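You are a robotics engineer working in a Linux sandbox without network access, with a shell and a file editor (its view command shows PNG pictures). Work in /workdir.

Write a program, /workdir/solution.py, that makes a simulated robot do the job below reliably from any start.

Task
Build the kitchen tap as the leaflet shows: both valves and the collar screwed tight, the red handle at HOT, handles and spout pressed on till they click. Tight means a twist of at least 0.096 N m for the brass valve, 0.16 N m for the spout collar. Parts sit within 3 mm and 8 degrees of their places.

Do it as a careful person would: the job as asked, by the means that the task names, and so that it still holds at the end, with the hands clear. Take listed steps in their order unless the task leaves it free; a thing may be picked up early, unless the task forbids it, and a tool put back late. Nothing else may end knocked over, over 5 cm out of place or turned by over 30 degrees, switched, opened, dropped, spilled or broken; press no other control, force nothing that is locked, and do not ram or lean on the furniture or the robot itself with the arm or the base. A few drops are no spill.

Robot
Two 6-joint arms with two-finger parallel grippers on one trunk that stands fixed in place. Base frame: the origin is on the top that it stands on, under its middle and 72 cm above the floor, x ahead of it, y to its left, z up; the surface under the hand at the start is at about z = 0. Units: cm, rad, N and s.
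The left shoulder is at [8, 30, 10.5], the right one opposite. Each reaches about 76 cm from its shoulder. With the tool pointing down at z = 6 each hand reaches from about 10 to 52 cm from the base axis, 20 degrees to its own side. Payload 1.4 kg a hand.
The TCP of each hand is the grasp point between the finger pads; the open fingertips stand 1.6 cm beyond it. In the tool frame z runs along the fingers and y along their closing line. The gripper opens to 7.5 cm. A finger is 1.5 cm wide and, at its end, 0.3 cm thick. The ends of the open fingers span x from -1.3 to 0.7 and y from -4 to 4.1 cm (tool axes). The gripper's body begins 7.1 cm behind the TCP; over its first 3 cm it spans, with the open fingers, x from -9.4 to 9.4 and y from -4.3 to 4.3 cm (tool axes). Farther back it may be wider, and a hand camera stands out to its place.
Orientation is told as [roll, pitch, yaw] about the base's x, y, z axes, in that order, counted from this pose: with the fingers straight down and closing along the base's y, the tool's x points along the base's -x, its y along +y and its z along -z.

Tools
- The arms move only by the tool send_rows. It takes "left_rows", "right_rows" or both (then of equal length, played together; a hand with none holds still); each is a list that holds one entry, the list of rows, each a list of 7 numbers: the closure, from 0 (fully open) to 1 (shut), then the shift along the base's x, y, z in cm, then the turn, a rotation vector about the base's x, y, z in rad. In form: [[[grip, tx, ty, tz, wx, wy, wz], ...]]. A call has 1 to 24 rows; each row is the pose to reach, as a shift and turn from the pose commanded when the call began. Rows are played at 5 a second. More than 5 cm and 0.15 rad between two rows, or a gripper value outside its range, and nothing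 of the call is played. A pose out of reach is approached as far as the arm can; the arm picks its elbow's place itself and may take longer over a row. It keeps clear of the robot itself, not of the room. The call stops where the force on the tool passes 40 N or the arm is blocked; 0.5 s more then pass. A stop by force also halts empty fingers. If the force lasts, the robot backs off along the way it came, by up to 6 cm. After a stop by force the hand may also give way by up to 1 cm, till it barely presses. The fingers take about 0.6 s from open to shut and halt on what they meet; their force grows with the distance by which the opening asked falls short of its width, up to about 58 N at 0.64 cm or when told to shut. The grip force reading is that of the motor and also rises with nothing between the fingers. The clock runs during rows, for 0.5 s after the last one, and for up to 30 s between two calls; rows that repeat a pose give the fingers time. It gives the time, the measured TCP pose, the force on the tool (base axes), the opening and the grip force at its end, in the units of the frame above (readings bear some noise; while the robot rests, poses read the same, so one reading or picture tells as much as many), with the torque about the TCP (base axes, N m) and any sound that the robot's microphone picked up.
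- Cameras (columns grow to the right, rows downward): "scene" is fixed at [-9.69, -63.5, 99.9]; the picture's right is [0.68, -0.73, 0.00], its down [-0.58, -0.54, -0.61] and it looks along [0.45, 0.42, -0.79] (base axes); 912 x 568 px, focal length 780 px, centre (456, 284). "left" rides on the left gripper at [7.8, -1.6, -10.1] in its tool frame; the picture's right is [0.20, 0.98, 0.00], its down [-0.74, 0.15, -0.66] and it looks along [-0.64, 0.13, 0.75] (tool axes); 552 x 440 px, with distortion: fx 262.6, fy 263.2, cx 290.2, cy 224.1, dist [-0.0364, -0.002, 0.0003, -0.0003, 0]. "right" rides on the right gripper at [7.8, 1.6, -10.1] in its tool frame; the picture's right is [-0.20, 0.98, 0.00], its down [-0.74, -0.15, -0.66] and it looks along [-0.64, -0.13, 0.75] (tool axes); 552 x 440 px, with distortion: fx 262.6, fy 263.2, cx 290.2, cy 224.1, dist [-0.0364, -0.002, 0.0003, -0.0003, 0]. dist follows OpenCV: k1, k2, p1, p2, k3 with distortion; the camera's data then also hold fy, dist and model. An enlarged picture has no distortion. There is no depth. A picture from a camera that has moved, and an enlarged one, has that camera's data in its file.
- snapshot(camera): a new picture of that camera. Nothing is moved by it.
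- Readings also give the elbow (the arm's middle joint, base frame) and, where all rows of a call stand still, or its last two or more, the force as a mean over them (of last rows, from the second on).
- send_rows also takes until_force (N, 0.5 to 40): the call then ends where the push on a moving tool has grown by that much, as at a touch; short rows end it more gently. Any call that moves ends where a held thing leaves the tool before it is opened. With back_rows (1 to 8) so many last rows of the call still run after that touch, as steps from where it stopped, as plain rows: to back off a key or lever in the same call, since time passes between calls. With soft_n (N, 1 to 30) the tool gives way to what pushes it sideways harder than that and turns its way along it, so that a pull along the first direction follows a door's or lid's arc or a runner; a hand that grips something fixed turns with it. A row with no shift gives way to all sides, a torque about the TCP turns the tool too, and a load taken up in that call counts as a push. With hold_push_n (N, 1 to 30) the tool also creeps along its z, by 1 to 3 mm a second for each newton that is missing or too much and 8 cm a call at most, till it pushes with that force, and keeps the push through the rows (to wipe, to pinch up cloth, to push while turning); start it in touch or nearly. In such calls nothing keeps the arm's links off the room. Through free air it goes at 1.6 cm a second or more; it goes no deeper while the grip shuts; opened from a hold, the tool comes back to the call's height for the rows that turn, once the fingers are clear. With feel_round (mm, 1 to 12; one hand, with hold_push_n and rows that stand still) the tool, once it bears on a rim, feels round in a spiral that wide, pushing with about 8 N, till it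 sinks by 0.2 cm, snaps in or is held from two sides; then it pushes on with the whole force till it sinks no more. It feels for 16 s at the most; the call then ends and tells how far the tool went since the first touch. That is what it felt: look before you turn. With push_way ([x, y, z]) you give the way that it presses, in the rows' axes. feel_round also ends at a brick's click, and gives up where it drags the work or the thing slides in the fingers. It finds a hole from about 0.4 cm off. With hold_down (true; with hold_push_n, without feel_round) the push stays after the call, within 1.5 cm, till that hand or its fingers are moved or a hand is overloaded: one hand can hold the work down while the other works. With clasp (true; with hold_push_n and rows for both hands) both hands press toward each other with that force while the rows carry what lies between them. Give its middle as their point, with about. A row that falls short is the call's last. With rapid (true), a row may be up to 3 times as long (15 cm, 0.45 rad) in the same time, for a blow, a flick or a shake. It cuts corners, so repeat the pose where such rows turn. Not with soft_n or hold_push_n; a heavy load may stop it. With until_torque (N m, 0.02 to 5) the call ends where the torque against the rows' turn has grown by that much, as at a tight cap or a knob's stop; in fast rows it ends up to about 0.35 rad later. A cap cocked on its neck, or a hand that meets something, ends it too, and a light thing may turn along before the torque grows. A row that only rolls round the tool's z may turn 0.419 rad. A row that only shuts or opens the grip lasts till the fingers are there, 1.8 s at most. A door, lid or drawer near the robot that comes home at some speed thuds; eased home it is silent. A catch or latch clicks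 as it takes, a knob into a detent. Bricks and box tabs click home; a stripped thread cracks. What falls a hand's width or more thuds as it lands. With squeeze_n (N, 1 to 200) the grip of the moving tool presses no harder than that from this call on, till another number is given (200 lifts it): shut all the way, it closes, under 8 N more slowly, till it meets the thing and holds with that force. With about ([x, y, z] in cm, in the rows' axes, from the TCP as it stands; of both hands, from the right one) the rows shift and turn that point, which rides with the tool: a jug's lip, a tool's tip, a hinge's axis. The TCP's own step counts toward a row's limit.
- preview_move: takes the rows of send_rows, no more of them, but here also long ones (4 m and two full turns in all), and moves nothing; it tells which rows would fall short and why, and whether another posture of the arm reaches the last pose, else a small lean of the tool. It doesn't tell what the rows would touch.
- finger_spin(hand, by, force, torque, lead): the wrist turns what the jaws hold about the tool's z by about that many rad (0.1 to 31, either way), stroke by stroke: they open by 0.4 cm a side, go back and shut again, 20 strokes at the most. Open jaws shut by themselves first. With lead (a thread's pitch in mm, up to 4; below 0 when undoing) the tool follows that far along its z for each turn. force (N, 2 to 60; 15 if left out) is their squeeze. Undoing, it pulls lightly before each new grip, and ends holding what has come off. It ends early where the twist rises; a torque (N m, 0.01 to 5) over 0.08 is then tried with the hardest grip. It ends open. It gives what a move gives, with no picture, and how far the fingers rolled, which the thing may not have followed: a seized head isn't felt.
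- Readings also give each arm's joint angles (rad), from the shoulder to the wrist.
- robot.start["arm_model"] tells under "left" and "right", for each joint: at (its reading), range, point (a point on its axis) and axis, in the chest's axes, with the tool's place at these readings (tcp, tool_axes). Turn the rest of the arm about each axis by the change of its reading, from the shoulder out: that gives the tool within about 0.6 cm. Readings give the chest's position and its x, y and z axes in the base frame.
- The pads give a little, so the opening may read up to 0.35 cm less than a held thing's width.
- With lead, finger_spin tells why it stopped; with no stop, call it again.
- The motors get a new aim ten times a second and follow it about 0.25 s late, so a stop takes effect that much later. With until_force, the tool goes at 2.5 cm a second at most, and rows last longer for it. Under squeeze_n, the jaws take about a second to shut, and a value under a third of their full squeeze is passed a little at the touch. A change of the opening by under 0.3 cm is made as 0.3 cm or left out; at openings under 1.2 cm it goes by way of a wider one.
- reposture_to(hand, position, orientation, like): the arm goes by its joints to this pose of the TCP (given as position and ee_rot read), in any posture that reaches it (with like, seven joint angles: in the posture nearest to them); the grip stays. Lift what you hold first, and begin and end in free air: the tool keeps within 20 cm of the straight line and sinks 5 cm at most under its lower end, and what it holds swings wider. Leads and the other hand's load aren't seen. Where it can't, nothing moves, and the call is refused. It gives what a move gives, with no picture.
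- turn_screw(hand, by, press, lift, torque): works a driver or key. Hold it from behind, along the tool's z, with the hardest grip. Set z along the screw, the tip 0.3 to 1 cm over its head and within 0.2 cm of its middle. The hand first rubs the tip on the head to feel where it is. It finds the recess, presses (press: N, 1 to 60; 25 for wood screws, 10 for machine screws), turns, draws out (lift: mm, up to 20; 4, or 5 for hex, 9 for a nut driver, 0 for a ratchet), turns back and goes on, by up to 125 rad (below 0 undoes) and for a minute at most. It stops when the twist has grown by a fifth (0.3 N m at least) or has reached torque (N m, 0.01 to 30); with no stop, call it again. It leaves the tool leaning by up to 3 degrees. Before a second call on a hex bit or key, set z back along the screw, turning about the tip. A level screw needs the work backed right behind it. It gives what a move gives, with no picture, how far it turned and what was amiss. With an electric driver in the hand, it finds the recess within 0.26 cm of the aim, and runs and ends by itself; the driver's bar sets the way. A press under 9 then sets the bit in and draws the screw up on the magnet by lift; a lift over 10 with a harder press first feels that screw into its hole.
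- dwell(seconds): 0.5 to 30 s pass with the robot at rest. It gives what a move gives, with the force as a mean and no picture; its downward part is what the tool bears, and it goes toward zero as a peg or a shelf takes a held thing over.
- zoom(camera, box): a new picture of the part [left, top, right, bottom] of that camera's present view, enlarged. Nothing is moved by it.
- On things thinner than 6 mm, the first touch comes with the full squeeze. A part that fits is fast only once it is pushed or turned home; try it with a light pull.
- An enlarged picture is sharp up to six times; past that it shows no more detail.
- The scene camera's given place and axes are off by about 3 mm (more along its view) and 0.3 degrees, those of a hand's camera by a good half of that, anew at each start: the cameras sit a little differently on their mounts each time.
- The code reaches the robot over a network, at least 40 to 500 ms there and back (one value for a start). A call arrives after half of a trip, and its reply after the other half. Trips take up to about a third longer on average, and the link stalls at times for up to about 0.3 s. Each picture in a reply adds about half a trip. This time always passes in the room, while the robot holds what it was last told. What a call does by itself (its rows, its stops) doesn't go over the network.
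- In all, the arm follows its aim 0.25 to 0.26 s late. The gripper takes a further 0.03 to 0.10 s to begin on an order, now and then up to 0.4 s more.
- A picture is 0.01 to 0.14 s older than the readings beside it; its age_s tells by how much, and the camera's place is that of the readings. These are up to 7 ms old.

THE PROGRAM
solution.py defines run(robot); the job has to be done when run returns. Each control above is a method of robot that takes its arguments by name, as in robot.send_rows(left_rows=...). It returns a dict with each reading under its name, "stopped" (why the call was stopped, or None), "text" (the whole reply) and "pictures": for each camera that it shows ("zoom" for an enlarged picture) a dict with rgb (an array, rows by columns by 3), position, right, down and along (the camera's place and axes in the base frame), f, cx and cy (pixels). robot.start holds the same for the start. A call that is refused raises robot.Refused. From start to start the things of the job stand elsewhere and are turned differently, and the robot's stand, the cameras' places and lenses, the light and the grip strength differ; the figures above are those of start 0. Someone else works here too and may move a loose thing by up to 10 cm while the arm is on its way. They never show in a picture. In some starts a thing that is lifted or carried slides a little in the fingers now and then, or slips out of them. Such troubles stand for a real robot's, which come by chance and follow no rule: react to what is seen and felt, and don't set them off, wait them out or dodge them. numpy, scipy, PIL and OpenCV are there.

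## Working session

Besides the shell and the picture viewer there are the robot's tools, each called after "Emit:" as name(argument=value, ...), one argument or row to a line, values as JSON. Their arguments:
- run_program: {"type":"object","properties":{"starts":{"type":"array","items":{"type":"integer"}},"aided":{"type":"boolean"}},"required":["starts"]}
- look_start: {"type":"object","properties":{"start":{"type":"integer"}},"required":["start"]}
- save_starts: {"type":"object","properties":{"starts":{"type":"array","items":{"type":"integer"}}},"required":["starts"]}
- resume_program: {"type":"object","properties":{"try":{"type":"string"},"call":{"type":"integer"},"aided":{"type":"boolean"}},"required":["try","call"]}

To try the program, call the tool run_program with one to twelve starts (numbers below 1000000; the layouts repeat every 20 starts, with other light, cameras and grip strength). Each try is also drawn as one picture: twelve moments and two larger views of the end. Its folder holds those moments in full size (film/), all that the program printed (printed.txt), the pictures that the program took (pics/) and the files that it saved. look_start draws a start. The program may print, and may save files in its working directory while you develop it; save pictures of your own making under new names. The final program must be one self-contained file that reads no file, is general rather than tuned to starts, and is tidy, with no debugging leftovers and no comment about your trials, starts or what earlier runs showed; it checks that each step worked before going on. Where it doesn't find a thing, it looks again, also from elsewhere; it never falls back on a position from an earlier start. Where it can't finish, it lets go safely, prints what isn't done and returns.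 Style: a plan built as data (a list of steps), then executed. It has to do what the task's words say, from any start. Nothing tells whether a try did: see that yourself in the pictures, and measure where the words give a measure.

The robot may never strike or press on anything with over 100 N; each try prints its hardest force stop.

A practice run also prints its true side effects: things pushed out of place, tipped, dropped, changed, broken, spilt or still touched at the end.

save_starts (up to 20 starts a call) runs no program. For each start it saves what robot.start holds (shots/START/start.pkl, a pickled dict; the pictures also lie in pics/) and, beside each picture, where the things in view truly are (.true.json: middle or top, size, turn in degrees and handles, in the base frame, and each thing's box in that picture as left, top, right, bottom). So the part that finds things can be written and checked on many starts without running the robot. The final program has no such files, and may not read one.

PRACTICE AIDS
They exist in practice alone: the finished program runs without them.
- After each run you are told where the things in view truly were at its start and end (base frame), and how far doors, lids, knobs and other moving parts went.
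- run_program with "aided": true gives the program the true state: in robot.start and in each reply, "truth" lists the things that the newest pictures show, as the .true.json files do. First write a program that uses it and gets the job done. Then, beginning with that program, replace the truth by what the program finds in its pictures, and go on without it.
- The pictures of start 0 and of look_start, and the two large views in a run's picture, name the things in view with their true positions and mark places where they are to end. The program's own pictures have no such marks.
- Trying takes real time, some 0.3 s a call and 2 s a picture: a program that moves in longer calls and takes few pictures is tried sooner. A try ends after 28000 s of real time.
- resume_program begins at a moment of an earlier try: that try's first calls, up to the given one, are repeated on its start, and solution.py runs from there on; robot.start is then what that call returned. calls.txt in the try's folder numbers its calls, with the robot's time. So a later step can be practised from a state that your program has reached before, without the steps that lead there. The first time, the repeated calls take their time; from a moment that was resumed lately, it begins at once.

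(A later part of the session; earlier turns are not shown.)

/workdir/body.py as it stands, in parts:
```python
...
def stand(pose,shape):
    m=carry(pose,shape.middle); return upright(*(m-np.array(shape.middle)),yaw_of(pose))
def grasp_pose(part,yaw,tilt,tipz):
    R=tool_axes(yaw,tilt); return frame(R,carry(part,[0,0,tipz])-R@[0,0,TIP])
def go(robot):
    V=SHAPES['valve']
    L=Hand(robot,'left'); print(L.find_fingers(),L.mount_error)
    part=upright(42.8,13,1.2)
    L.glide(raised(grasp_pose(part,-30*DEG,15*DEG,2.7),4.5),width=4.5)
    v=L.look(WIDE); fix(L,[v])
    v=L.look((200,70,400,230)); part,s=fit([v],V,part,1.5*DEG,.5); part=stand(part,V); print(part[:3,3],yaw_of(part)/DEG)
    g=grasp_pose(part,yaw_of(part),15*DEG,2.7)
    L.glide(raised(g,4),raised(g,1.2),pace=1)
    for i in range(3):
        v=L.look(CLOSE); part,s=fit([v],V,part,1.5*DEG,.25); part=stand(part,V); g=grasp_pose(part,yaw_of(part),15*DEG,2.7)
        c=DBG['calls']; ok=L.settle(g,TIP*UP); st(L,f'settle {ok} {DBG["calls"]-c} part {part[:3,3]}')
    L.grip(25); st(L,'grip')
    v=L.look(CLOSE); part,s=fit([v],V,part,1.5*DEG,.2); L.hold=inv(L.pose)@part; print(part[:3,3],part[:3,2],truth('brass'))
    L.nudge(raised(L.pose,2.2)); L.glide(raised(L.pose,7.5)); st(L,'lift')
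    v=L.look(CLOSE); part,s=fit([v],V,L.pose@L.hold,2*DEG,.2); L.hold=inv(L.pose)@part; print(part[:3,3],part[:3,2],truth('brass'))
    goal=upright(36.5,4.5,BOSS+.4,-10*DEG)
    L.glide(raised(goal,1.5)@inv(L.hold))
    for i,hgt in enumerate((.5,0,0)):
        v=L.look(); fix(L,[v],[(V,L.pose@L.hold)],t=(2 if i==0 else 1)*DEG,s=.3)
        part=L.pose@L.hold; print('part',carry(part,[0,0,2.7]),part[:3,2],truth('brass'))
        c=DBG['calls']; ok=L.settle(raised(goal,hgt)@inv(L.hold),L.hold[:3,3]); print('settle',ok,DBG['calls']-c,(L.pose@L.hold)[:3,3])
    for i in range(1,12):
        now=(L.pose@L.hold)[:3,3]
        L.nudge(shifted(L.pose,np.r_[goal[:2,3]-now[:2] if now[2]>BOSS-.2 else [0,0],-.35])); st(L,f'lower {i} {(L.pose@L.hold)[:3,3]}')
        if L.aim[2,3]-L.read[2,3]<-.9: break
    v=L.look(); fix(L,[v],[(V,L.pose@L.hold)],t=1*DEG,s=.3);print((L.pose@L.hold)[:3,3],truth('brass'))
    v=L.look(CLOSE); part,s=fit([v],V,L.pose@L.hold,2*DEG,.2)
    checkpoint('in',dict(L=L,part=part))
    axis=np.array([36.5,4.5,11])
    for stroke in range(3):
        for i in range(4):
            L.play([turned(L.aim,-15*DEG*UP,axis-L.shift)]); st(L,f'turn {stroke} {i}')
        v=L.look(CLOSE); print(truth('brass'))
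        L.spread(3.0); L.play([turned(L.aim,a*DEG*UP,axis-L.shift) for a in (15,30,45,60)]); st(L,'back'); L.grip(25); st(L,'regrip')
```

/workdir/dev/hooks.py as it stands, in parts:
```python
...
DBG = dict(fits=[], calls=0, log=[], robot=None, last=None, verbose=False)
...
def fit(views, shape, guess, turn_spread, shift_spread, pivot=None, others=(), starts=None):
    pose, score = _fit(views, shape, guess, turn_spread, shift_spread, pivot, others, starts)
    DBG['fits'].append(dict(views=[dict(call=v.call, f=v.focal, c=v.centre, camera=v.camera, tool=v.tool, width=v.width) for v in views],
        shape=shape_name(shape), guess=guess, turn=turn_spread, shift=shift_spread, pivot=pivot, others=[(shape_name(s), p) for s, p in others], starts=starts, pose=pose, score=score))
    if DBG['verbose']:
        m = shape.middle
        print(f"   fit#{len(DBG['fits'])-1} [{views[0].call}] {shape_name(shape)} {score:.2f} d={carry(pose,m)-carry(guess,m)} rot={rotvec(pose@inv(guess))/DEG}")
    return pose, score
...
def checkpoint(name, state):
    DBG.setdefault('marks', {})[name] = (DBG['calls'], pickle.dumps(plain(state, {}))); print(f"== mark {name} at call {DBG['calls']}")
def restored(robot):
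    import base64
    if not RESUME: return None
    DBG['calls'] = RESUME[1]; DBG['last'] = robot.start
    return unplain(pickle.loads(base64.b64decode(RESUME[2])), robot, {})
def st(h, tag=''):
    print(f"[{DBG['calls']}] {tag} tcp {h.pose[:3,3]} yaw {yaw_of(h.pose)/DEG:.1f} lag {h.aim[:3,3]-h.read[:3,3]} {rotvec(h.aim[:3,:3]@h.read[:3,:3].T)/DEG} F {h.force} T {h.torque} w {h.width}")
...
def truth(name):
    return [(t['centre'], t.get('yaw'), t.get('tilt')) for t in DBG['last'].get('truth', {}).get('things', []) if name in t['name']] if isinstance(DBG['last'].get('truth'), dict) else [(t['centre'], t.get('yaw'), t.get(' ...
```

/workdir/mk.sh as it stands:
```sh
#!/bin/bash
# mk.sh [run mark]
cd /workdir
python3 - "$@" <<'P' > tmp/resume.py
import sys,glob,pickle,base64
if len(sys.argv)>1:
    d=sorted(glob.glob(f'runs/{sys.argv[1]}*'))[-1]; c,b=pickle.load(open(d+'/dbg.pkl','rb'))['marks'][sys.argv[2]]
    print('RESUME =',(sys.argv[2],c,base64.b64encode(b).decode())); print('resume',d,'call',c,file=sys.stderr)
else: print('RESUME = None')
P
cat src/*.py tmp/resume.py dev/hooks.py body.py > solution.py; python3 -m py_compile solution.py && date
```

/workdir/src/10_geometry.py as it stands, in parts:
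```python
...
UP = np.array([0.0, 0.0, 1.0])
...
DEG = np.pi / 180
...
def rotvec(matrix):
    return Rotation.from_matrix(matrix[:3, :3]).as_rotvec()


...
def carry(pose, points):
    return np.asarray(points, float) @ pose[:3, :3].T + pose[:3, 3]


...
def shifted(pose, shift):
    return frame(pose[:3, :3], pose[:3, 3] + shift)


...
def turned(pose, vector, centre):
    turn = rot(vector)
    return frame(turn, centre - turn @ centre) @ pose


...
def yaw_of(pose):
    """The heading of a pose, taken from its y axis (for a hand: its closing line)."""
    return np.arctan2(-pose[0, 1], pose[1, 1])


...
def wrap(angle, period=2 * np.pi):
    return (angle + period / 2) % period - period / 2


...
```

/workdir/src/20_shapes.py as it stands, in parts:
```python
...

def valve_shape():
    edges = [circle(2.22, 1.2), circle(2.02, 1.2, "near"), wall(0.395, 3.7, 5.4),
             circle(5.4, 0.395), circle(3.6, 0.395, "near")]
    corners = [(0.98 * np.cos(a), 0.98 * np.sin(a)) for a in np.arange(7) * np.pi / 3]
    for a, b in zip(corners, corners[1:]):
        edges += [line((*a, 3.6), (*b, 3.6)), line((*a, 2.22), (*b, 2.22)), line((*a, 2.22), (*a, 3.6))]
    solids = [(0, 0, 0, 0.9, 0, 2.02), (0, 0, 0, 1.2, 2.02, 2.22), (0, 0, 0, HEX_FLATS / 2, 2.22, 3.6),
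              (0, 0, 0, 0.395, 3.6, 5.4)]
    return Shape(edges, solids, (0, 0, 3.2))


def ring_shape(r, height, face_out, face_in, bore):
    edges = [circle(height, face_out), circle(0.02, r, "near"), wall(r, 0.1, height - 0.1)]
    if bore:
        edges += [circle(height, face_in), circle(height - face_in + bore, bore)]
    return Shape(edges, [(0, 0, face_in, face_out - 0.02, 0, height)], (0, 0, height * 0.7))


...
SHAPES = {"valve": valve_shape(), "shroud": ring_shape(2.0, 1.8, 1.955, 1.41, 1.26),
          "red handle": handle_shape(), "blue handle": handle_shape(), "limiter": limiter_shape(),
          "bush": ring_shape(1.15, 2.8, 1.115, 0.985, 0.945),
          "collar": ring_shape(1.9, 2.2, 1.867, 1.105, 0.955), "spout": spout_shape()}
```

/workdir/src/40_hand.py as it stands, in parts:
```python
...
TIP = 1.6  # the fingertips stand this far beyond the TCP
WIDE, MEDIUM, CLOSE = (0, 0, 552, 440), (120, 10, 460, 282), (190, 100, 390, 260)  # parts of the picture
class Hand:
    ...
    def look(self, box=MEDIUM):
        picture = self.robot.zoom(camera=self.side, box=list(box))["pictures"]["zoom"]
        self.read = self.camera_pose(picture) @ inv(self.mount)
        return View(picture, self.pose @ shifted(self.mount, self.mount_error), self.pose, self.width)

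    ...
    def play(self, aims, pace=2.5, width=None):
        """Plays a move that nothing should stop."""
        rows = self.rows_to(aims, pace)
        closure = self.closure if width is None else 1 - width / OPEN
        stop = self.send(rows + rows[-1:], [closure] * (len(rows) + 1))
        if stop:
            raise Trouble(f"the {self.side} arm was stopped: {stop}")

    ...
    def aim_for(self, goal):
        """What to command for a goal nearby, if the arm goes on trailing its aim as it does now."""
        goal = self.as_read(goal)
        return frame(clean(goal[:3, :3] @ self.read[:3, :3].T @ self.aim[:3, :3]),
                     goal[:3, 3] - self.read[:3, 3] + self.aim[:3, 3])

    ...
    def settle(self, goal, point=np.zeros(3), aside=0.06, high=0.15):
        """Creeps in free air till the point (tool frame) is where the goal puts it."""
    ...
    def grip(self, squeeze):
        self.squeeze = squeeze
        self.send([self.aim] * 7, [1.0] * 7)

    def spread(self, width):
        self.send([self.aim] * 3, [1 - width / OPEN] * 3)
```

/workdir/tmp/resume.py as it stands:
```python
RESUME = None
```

View /workdir/tmp/a.png

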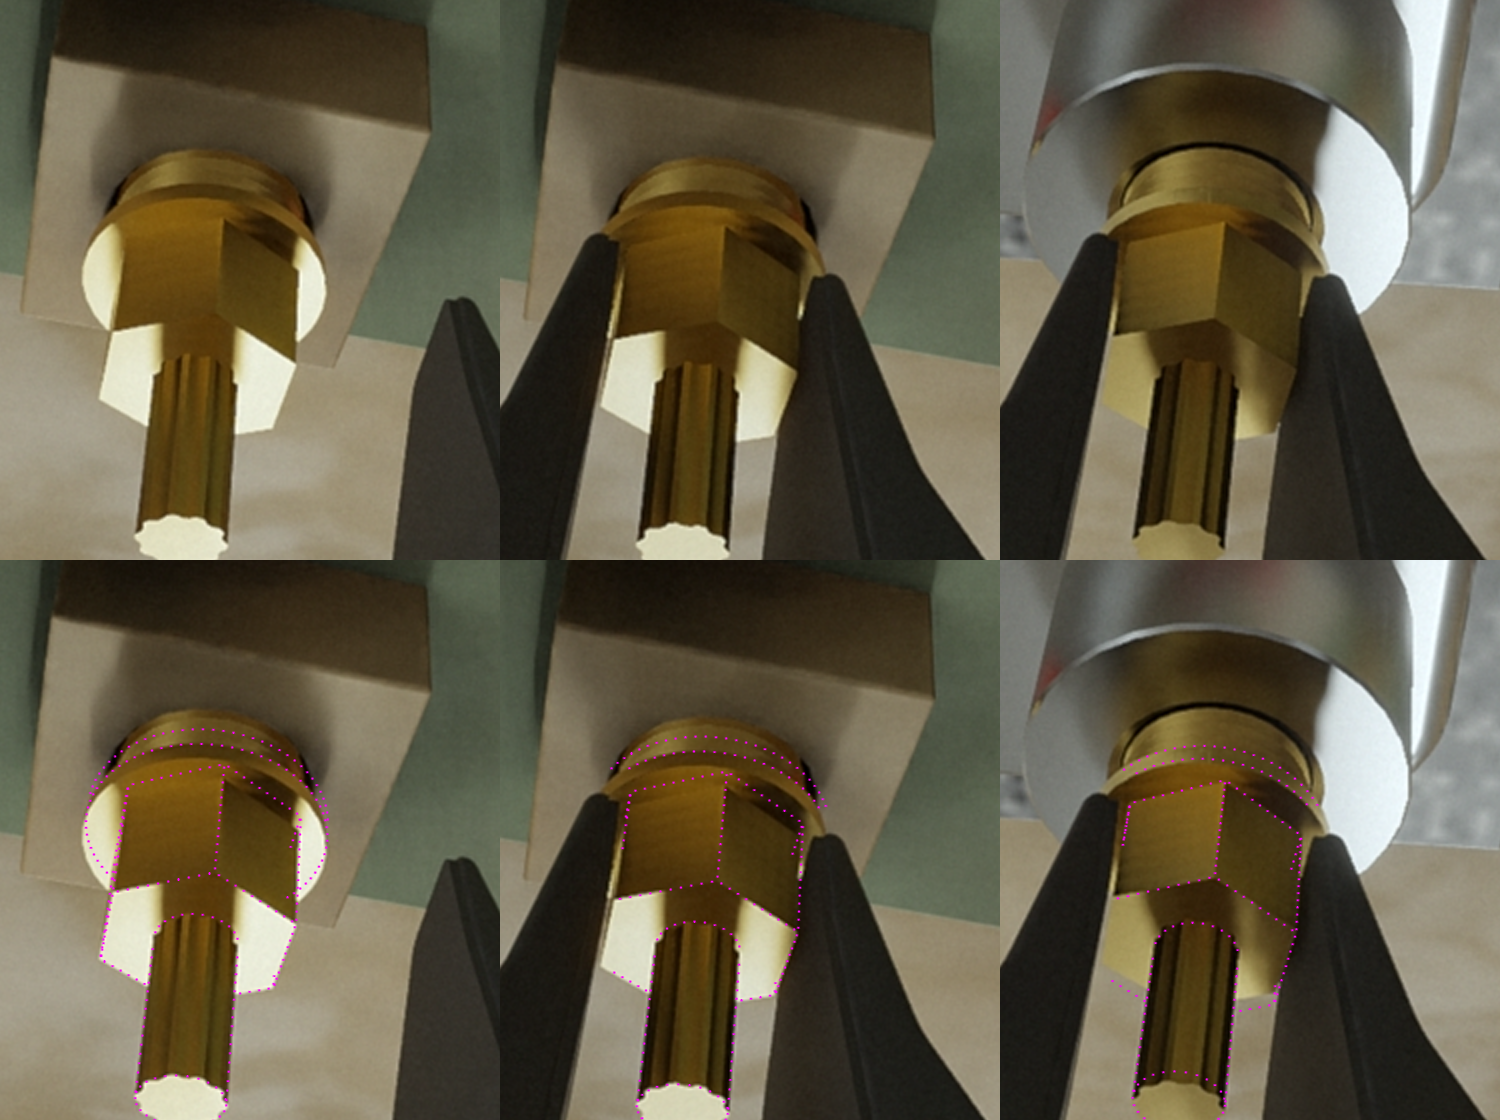

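```bash
cd /workdir && python3 - <<'E'
s=open('src/20_shapes.py').read()
a=s.index('def valve_shape'); b=s.index('def ring_shape')
s=s[:a]+s[a:b].replace('2.22','2.4').replace('2.02','2.2')+s[b:]
open('src/20_shapes.py','w').write(s)
s=open('body.py').read()
s=s[:s.index('def go(robot)')]+'''def go(robot):
    V=SHAPES['valve']
    S=restored(robot); L=S['L']; part=S['part']
    DBG['verbose']=False
    L.play([shifted(L.read,[0,0,.2])]); L.spread(3.0); st(L,'open')
    def tr(): return truth('brass')[-1]
    def see(part):
        v=L.look(CLOSE); p,s=fit([v],V,part,1.5*DEG,.2,starts=[turned(part,a*DEG*UP,part[:3,3]) for a in (0,20,40)]); p=stand(p,V); print('   valve',p[:3,3],round(yaw_of(p)/DEG),round(s,2),tr()); return p
    for stroke in range(40):
        if stroke%3==0: part=see(part)
        y=5*DEG+wrap(yaw_of(part)+30*DEG-5*DEG,60*DEG)
        g=grasp_pose(part,y,15*DEG,2.85)
        L.play([L.aim_for(grasp_pose(part,a,15*DEG,2.85)) for a in np.linspace(yaw_of(L.pose),y,5)[1:]]); L.settle(g,TIP*UP,.12,.15)
        L.grip(25); axis=part[:3,3]-L.shift; w=L.width; T=[]
        axis=carry(L.aim,TIP*UP)
        for i in range(6):
            L.play([turned(L.aim,-10*DEG*UP,axis)]); T.append((L.torque[2],rotvec(L.aim[:3,:3]@L.read[:3,:3].T)[2]/DEG))
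            if T[-1][1]<-1.7: break
        print(stroke,'w',w,L.width,'T',np.array(T)[:,0],'lag',np.array(T)[:,1],tr())
        part=turned(part,-60*DEG*UP,part[:3,3])
        if T[-1][1]<-1.7: break
        L.spread(2.8)
    checkpoint('snug',dict(L=L,part=part))
    L.grip(200)
    for i in range(25):
        L.play([turned(L.aim,-2*DEG*UP,axis)]); st(L,str(tr()))
'''
open('body.py','w').write(s)
E
./mk.sh 009 in
```

```text
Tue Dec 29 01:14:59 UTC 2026resume runs/009_start5 call 39
```

Emit:
resume_program(
  try="009_start5",
  call=39,
  aided=true,
)

```text
start 5: the program ran to its end; ended at 461 s after 284 calls; force stops 0; side effects: faucet valve2 is still touched; picture: runs/010_start5/film.png
truly, at the start (base frame, cm): valve shroud middle [24.0, -26.8, 2.1], turned -90.0 degrees; flow limiter middle [25.0, -13.0, 1.8], turned -90.0 degrees; spout bush middle [25.0, -5.5, 2.6], turned -90.0 degrees; brass valve middle [35.5, 13.0, 3.9], turned -90.0 degrees; red tap handle middle [42.5, 19.7, 2.7], turned -90.0 degrees; brass valve middle [42.8, 13.0, 3.9], turned -90.0 degrees; blue tap handle middle [38.3, 25.7, 2.7], turned -90.0 degrees; spout collar middle [25.0, 2.0, 2.3], turned -90.0 degrees; swan neck spout middle [33.2, -27.0, 3.4], turned -125.0 degrees; tap leaflet middle [58.6, -43.6, 13.3], turned -93.0 degrees; tap body middle [36.5, -4.0, 6.0], turned -90.0 degrees; tap kit board middle [32.5, -4.0, 1.4], turned -90.0 degrees; vice jaw middle [41.4, 64.0, 9.3], slid to -0.2 (shut -0.2, open 5.5); worktop end piece middle [72.0, 45.0, 19.4], turned 0.0 degrees; vice handle middle [29.3, 64.0, 5.7], turned to 0.0 degrees (shut 0.0, open 4900.0); orange t-shirt middle [7.7, -59.7, 4.4], its own corners (two of the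 hem, then the upper outer ends) [[-1.7, -60.5, 0.3], [8.7, -57.9, 0.2], [-0.4, -72.6, 1.2], [0.8, -53.8, 0.1]], the middle of its top edge [18.7, -62.9, 0.5], 12% lying open
truly, at the end (base frame, cm): valve shroud middle [24.0, -26.8, 2.1], turned -90.0 degrees; flow limiter middle [25.0, -13.0, 1.8], turned -90.0 degrees; spout bush middle [25.0, -5.5, 2.6], turned -90.0 degrees; brass valve middle [35.5, 13.0, 3.9], turned -90.0 degrees; red tap handle middle [42.5, 19.7, 2.7], turned -90.0 degrees; brass valve middle [36.5, 4.6, 10.1], turned -95.0 degrees; blue tap handle middle [38.3, 25.7, 2.7], turned -90.0 degrees; spout collar middle [25.0, 2.0, 2.3], turned -90.0 degrees; swan neck spout middle [33.2, -26.9, 3.4], turned -125.0 degrees; tap body middle [36.5, -3.9, 6.0], turned -90.0 degrees; tap kit board middle [32.5, -4.0, 1.4], turned -90.0 degrees; tap leaflet middle [58.6, -43.6, 13.3], turned -93.0 degrees; orange t-shirt middle [7.7, -59.7, 4.4], its own corners (two of the hem, then the upper outer ends) [[-1.7, -60.5, 0.3], [8.7, -57.9, 0.2], [-0.4, -72.6, 1.2], [0.8, -53.8, 0.1]], the middle of its top edge [18.7, -62.9, 0.5], 12% lying open
truly, parts that move: vice jaw slides from -2 (shut) to 55 (open) mm: -2 at the start, -2 to -2 on the way, -2 at the end; vice handle turns from 0 (shut) to 4900 (open) degrees: 0 at the start, 0 to 0 on the way, 0 at the end
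5  12.  ] yaw -2.5 lag [-0.27  0.1  -0.23] [ 0.41  0.7  -3.07] F [ 1.5 -3.2  2.9] T [0.24 0.06 0.47] w 1.8
[309] ([36.5, 4.6, 10.1], -99.0, 0) tcp [36.35  4.53 11.99] yaw -5.0 lag [-0.3   0.09 -0.22] [ 0.33  0.7  -2.59] F [ 1.4 -2.2  1. ] T [0.27 0.08 0.39] w 1.8
[310] ([36.5, 4.6, 10.1], -99.0, 0) tcp [36.36  4.59 12.01] yaw -7.1 lag [-0.31  0.04 -0.24] [ 0.35  0.69 -2.47] F [ 3.1 -5.6  4.1] T [0.38 0.09 0.38] w 1.8
[311] ([36.5, 4.6, 10.1], -99.0, 0) tcp [36.34  4.59 12.  ] yaw -9.7 lag [-0.29  0.06 -0.23] [ 0.4   0.78 -1.89] F [ 2.6 -2.9  2.6] T [0.28 0.05 0.28] w 1.8
[312] ([36.5, 4.6, 10.1], -99.0, 0) tcp [36.31  4.6  11.98] yaw -11.8 lag [-0.25  0.07 -0.21] [ 0.3   0.68 -1.8 ] F [ 0.2 -1.4  1.3] T [0.25 0.02 0.3 ] w 1.8
[313] ([36.5, 4.6, 10.1], -99.0, 0) tcp [36.31  4.59 11.98] yaw -14.2 lag [-0.25  0.09 -0.21] [ 0.28  0.92 -1.37] F [ 1.  -1.9  0.7] T [0.27 0.   0.22] w 1.8
[314] ([36.5, 4.6, 10.1], -99.0, 0) tcp [36.3   4.61 11.96] yaw -16.4 lag [-0.23  0.09 -0.19] [ 0.28  0.8  -1.14] F [-0.9 -0.3  0.2] T [0.32 0.01 0.22] w 1.8
[315] ([36.5, 4.6, 10.1], -99.0, 0) tcp [36.27  4.62 11.97] yaw -19.0 lag [-0.2   0.09 -0.2 ] [ 0.17  0.72 -0.59] F [ 0.2 -2.9  2.1] T [ 0.26 -0.01  0.09] w 1.8
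[316] ([36.5, 4.6, 10.1], -99.0, 0) tcp [36.26  4.62 11.96] yaw -21.2 lag [-0.18  0.1  -0.19] [ 0.19  0.84 -0.32] F [ 0.4 -0.8  0.5] T [ 0.26 -0.05  0.04] w 1.76
[317] ([36.5, 4.6, 10.1], -99.0, 0) tcp [36.24  4.64 11.96] yaw -23.2 lag [-0.16  0.1  -0.19] [ 0.07  0.77 -0.4 ] F [ 0.6 -2.5  0.4] T [0.27 0.   0.03] w 1.76
[318] ([36.5, 4.6, 10.1], -99.0, 0) tcp [36.22  4.65 11.97] yaw -25.4 lag [-0.13  0.1  -0.2 ] [-0.05  0.72 -0.14] F [ 0.3 -2.4  0.6] T [ 0.25 -0.06 -0.03] w 1.72
[319] ([36.5, 4.6, 10.1], -99.0, 0) tcp [36.24  4.65 11.96] yaw -27.7 lag [-0.14  0.12 -0.19] [-0.14  0.85  0.16] F [ 1.5 -2.3  2.2] T [ 0.3  -0.05 -0.07] w 1.72
[320] ([36.5, 4.6, 10.1], -99.0, 0) tcp [36.23  4.68 11.97] yaw -30.1 lag [-0.12  0.1  -0.2 ] [-0.17  0.76  0.56] F [ 0.9 -2.   2.6] T [ 0.2  -0.02 -0.11] w 1.68
[321] ([36.5, 4.6, 10.1], -95.0, 0) tcp [36.27  4.65 11.96] yaw -32.1 lag [-0.15  0.14 -0.19] [0.01 1.   0.57] F [-1.9 -0.2 -0.2] T [ 0.17 -0.12 -0.06] w 1.6
[322] ([36.5, 4.6, 10.1], -95.0, 0) tcp [36.26  4.65 11.96] yaw -33.2 lag [-0.14  0.16 -0.19] [-0.02  0.91 -0.34] F [-1.7 -1.5  0.6] T [ 0.19 -0.15  0.01] w 1.6
[323] ([36.5, 4.6, 10.1], -95.0, 0) tcp [36.26  4.65 11.96] yaw -34.4 lag [-0.13  0.17 -0.19] [-0.09  0.97 -1.17] F [-0.3 -1.   0.3] T [ 0.26 -0.11  0.14] w 1.6
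```

```bash
cd /workdir && cat runs/010*/printed.txt | cut -c1-190 | head -62
```

```text
[41] open tcp [35.95  4.57 12.39] yaw -10.5 lag [0.03 0.04 0.11] [-0.02  0.07  0.04] F [-0.4 -0.1 -1.1] T [-0.02  0.   -0.01] w 2.96
   valve [36.35  4.52  8.22] -9 0.73 ([36.5, 4.5, 10.8], -100.0, 0)
0 w 1.6 1.6 T [0.04 0.06 0.04 0.07 0.09 0.05] lag [-0.49 -0.45 -0.42 -0.25 -0.37 -0.5 ] ([36.5, 4.5, 10.8], -159.0, 0)
1 w 1.64 1.64 T [0.03 0.1  0.04 0.07 0.05 0.06] lag [-0.74 -0.46 -0.66 -0.27 -0.23 -0.42] ([36.5, 4.5, 10.8], 141.0, 0)
2 w 1.6 1.6 T [0.03 0.02 0.02 0.03 0.05 0.05] lag [-0.45 -0.39 -0.29 -0.44 -0.26 -0.39] ([36.5, 4.5, 10.7], 80.0, 0)
   valve [36.44  4.57  8.08] 171 0.72 ([36.5, 4.5, 10.7], 80.0, 0)
3 w 1.64 1.64 T [0.02 0.05 0.08 0.04 0.06 0.06] lag [-0.66 -0.39 -0.65 -0.38 -0.41 -0.18] ([36.5, 4.5, 10.7], 20.0, 0)
4 w 1.64 1.6 T [ 0.03  0.03  0.04 -0.01  0.04  0.04] lag [-0.47 -0.61 -0.33 -0.3  -0.34 -0.3 ] ([36.5, 4.5, 10.7], -39.0, 0)
5 w 1.6 1.6 T [0.06 0.03 0.1  0.04 0.04 0.07] lag [-0.64 -0.38 -0.29 -0.3  -0.48 -0.2 ] ([36.5, 4.5, 10.7], -100.0, 0)
   valve [36.43  4.6   8.02] -9 0.71 ([36.5, 4.5, 10.7], -100.0, 0)
6 w 1.6 1.6 T [0.09 0.03 0.06 0.02 0.05 0.04] lag [-0.42 -0.34 -0.4  -0.2  -0.2  -0.27] ([36.5, 4.5, 10.6], -160.0, 0)
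7 w 1.6 1.6 T [0.04 0.07 0.08 0.04 0.04 0.05] lag [-0.82 -0.47 -0.29 -0.19 -0.36 -0.16] ([36.5, 4.5, 10.6], 140.0, 0)
8 w 1.6 1.6 T [0.01 0.05 0.05 0.05 0.01 0.02] lag [-0.71 -0.44 -0.65 -0.4  -0.51 -0.39] ([36.5, 4.5, 10.6], 80.0, 0)
   valve [36.4   4.55  7.94] 171 0.69 ([36.5, 4.5, 10.6], 80.0, 0)
9 w 1.64 1.64 T [0.03 0.06 0.08 0.04 0.05 0.07] lag [-0.41 -0.68 -0.58 -0.24 -0.37 -0.13] ([36.5, 4.5, 10.5], 21.0, 0)
10 w 1.64 1.64 T [0.02 0.05 0.02 0.06 0.08 0.07] lag [-0.57 -0.52 -0.64 -0.47 -0.29 -0.06] ([36.5, 4.5, 10.5], -40.0, 0)
11 w 1.6 1.6 T [0.07 0.1  0.07 0.06 0.09 0.08] lag [-0.63 -0.77 -0.38 -0.32 -0.36 -0.41] ([36.5, 4.6, 10.5], -99.0, 0)
   valve [36.42  4.62  7.84] -8 0.72 ([36.5, 4.5, 10.5], -99.0, 0)
12 w 1.6 1.6 T [0.06 0.03 0.04 0.06 0.06 0.03] lag [-0.56 -0.52 -0.37 -0.29 -0.36 -0.52] ([36.5, 4.6, 10.4], -159.0, 0)
13 w 1.6 1.6 T [0.06 0.04 0.02 0.04 0.08 0.07] lag [-0.25 -0.56 -0.32 -0.49 -0.24 -0.34] ([36.5, 4.6, 10.4], 141.0, 0)
14 w 1.6 1.6 T [0.04 0.02 0.06 0.07 0.08 0.06] lag [-0.69 -0.29 -0.34 -0.41 -0.44 -0.29] ([36.5, 4.6, 10.4], 81.0, 0)
   valve [36.39  4.61  7.73] 172 0.71 ([36.5, 4.6, 10.4], 81.0, 0)
15 w 1.6 1.64 T [ 0.03  0.08 -0.01  0.02  0.01  0.06] lag [-0.32 -0.08 -0.29 -0.18 -0.11  0.07] ([36.5, 4.6, 10.4], 21.0, 0)
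16 w 1.64 1.64 T [0.02 0.07 0.09 0.04 0.01 0.  ] lag [-0.43 -0.51 -0.39 -0.09 -0.39 -0.43] ([36.5, 4.6, 10.3], -38.0, 0)
17 w 1.6 1.6 T [0.   0.03 0.04 0.01 0.04 0.08] lag [-0.54 -0.57 -0.2  -0.49 -0.26 -0.41] ([36.5, 4.6, 10.3], -98.0, 0)
   valve [36.41  4.62  7.66] -7 0.72 ([36.5, 4.6, 10.3], -98.0, 0)
18 w 1.64 1.64 T [0.05 0.04 0.03 0.04 0.07 0.05] lag [-0.41 -0.65 -0.21 -0.37 -0.19 -0.05] ([36.5, 4.6, 10.3], -158.0, 0)
19 w 1.64 1.64 T [0.06 0.07 0.06 0.03 0.02 0.01] lag [-0.49 -0.44 -0.21 -0.33  0.01 -0.3 ] ([36.5, 4.6, 10.2], 142.0, 0)
20 w 1.6 1.6 T [0.05 0.06 0.06 0.06 0.02 0.05] lag [-0.3  -0.39 -0.55 -0.14 -0.31 -0.17] ([36.5, 4.6, 10.2], 82.0, 0)
   valve [36.42  4.65  7.55] 173 0.73 ([36.5, 4.6, 10.2], 82.0, 0)
21 w 1.64 1.64 T [0.04 0.01 0.01 0.   0.09 0.07] lag [-0.15 -0.33 -0.14 -0.4  -0.17 -0.41] ([36.5, 4.6, 10.2], 22.0, 0)
22 w 1.6 1.6 T [0.01 0.05 0.03 0.11 0.05 0.05] lag [-0.19 -0.27 -0.61 -0.19 -0.23 -0.23] ([36.5, 4.6, 10.1], -38.0, 0)
23 w 1.64 1.64 T [0.05 0.08 0.06 0.06 0.19 0.17] lag [-0.42 -0.58 -0.72 -0.84 -0.87 -1.04] ([36.5, 4.6, 10.1], -96.0, 0)
   valve [36.41  4.62  7.45] -5 0.72 ([36.5, 4.6, 10.1], -96.0, 0)
24 w 1.6 1.64 T [0.31] lag [-2.36] ([36.5, 4.6, 10.1], -99.0, 0)
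== mark snug at call 297
[299] ([36.5, 4.6, 10.1], -99.0, 0) tcp [36.1   4.46 12.  ] yaw 16.6 lag [-0.05  0.   -0.23] [ 0.59  0.19 -4.19] F [-1.5 -1.4  0.5] T [0.18 0.07 0.63] w 1.6
[300] ([36.5, 4.6, 10.1], -99.0, 0) tcp [36.09  4.45 12.  ] yaw 14.9 lag [-0.05  0.03 -0.23] [ 0.63  0.3  -4.45] F [ 1.4 -2.8  2.8] T [0.24 0.13 0.79] w 1.64
[301] ([36.5, 4.6, 10.1], -99.0, 0) tcp [36.13  4.48 11.99] yaw 12.9 lag [-0.09  0.01 -0.22] [ 0.68  0.05 -4.45] F [ 0.  -1.7  2.3] T [0.23 0.08 0.72] w 1.68
[302] ([36.5, 4.6, 10.1], -99.0, 0) tcp [36.15  4.49 11.99] yaw 10.8 lag [-0.11  0.02 -0.22] [ 0.76  0.21 -4.3 ] F [-0.7 -0.6 -0.1] T [0.2  0.12 0.71] w 1.68
[303] ([36.5, 4.6, 10.1], -99.0, 0) tcp [36.16  4.49 11.98] yaw 8.3 lag [-0.12  0.03 -0.21] [ 0.71  0.23 -3.85] F [ 0.6 -2.8  1.6] T [0.24 0.14 0.61] w 1.72
[304] ([36.5, 4.6, 10.1], -99.0, 0) tcp [36.18  4.49 11.98] yaw 6.2 lag [-0.14  0.05 -0.21] [ 0.76  0.38 -3.71] F [ 2.  -3.   3.1] T [0.18 0.11 0.59] w 1.76
[305] ([36.5, 4.6, 10.1], -100.0, 0) tcp [36.23  4.5  11.97] yaw 4.2 lag [-0.19  0.06 -0.2 ] [ 0.61  0.46 -3.75] F [ 0.9 -1.8  3. ] T [0.21 0.09 0.54] w 1.76
[306] ([36.5, 4.6, 10.1], -100.0, 0) tcp [36.27  4.51 11.97] yaw 1.8 lag [-0.23  0.06 -0.2 ] [ 0.41  0.44 -3.36] F [ 1.6 -2.8  3.3] T [0.18 0.11 0.51] w 1.8
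[307] ([36.5, 4.6, 10.1], -100.0, 0) tcp [36.31  4.53 11.99] yaw -0.1 lag [-0.27  0.06 -0.22] [ 0.31  0.43 -3.44] F [ 0.5 -3.1  2.7] T [0.22 0.08 0.49] w 1.8
[308] ([36.5, 4.6, 10.1], -100.0, 0) tcp [36.31  4.5  12.  ] yaw -2.5 lag [-0.27  0.1  -0.23] [ 0.41  0.7  -3.07] F [ 1.5 -3.2  2.9] T [0.24 0.06 0.47] w 1.8
[309] ([36.5, 4.6, 10.1], -99.0, 0) tcp [36.35  4.53 11.99] yaw -5.0 lag [-0.3   0.09 -0.22] [ 0.33  0.7  -2.59] F [ 1.4 -2.2  1. ] T [0.27 0.08 0.39] w 1.8
[310] ([36.5, 4.6, 10.1], -99.0, 0) tcp [36.36  4.59 12.01] yaw -7.1 lag [-0.31  0.04 -0.24] [ 0.35  0.69 -2.47] F [ 3.1 -5.6  4.1] T [0.38 0.09 0.38] w 1.8
[311] ([36.5, 4.6, 10.1], -99.0, 0) tcp [36.34  4.59 12.  ] yaw -9.7 lag [-0.29  0.06 -0.23] [ 0.4   0.78 -1.89] F [ 2.6 -2.9  2.6] T [0.28 0.05 0.28] w 1.8
[312] ([36.5, 4.6, 10.1], -99.0, 0) tcp [36.31  4.6  11.98] yaw -11.8 lag [-0.25  0.07 -0.21] [ 0.3   0.68 -1.8 ] F [ 0.2 -1.4  1.3] T [0.25 0.02 0.3 ] w 1.8
[313] ([36.5, 4.6, 10.1], -99.0, 0) tcp [36.31  4.59 11.98] yaw -14.2 lag [-0.25  0.09 -0.21] [ 0.28  0.92 -1.37] F [ 1.  -1.9  0.7] T [0.27 0.   0.22] w 1.8
[314] ([36.5, 4.6, 10.1], -99.0, 0) tcp [36.3   4.61 11.96] yaw -16.4 lag [-0.23  0.09 -0.19] [ 0.28  0.8  -1.14] F [-0.9 -0.3  0.2] T [0.32 0.01 0.22] w 1.8
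[315] ([36.5, 4.6, 10.1], -99.0, 0) tcp [36.27  4.62 11.97] yaw -19.0 lag [-0.2   0.09 -0.2 ] [ 0.17  0.72 -0.59] F [ 0.2 -2.9  2.1] T [ 0.26 -0.01  0.09] w 1.8
[316] ([36.5, 4.6, 10.1], -99.0, 0) tcp [36.26  4.62 11.96] yaw -21.2 lag [-0.18  0.1  -0.19] [ 0.19  0.84 -0.32] F [ 0.4 -0.8  0.5] T [ 0.26 -0.05  0.04] w 1.76
[317] ([36.5, 4.6, 10.1], -99.0, 0) tcp [36.24  4.64 11.96] yaw -23.2 lag [-0.16  0.1  -0.19] [ 0.07  0.77 -0.4 ] F [ 0.6 -2.5  0.4] T [0.27 0.   0.03] w 1.76
[318] ([36.5, 4.6, 10.1], -99.0, 0) tcp [36.22  4.65 11.97] yaw -25.4 lag [-0.13  0.1  -0.2 ] [-0.05  0.72 -0.14] F [ 0.3 -2.4  0.6] T [ 0.25 -0.06 -0.03] w 1.72
[319] ([36.5, 4.6, 10.1], -99.0, 0) tcp [36.24  4.65 11.96] yaw -27.7 lag [-0.14  0.12 -0.19] [-0.14  0.85  0.16] F [ 1.5 -2.3  2.2] T [ 0.3  -0.05 -0.07] w 1.72
[320] ([36.5, 4.6, 10.1], -99.0, 0) tcp [36.23  4.68 11.97] yaw -30.1 lag [-0.12  0.1  -0.2 ] [-0.17  0.76  0.56] F [ 0.9 -2.   2.6] T [ 0.2  -0.02 -0.11] w 1.68
[321] ([36.5, 4.6, 10.1], -95.0, 0) tcp [36.27  4.65 11.96] yaw -32.1 lag [-0.15  0.14 -0.19] [0.01 1.   0.57] F [-1.9 -0.2 -0.2] T [ 0.17 -0.12 -0.06] w 1.6
[322] ([36.5, 4.6, 10.1], -95.0, 0) tcp [36.26  4.65 11.96] yaw -33.2 lag [-0.14  0.16 -0.19] [-0.02  0.91 -0.34] F [-1.7 -1.5  0.6] T [ 0.19 -0.15  0.01] w 1.6
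[323] ([36.5, 4.6, 10.1], -95.0, 0) tcp [36.26  4.65 11.96] yaw -34.4 lag [-0.13  0.17 -0.19] [-0.09  0.97 -1.17] F [-0.3 -1.   0.3] T [ 0.26 -0.11  0.14] w 1.6
```

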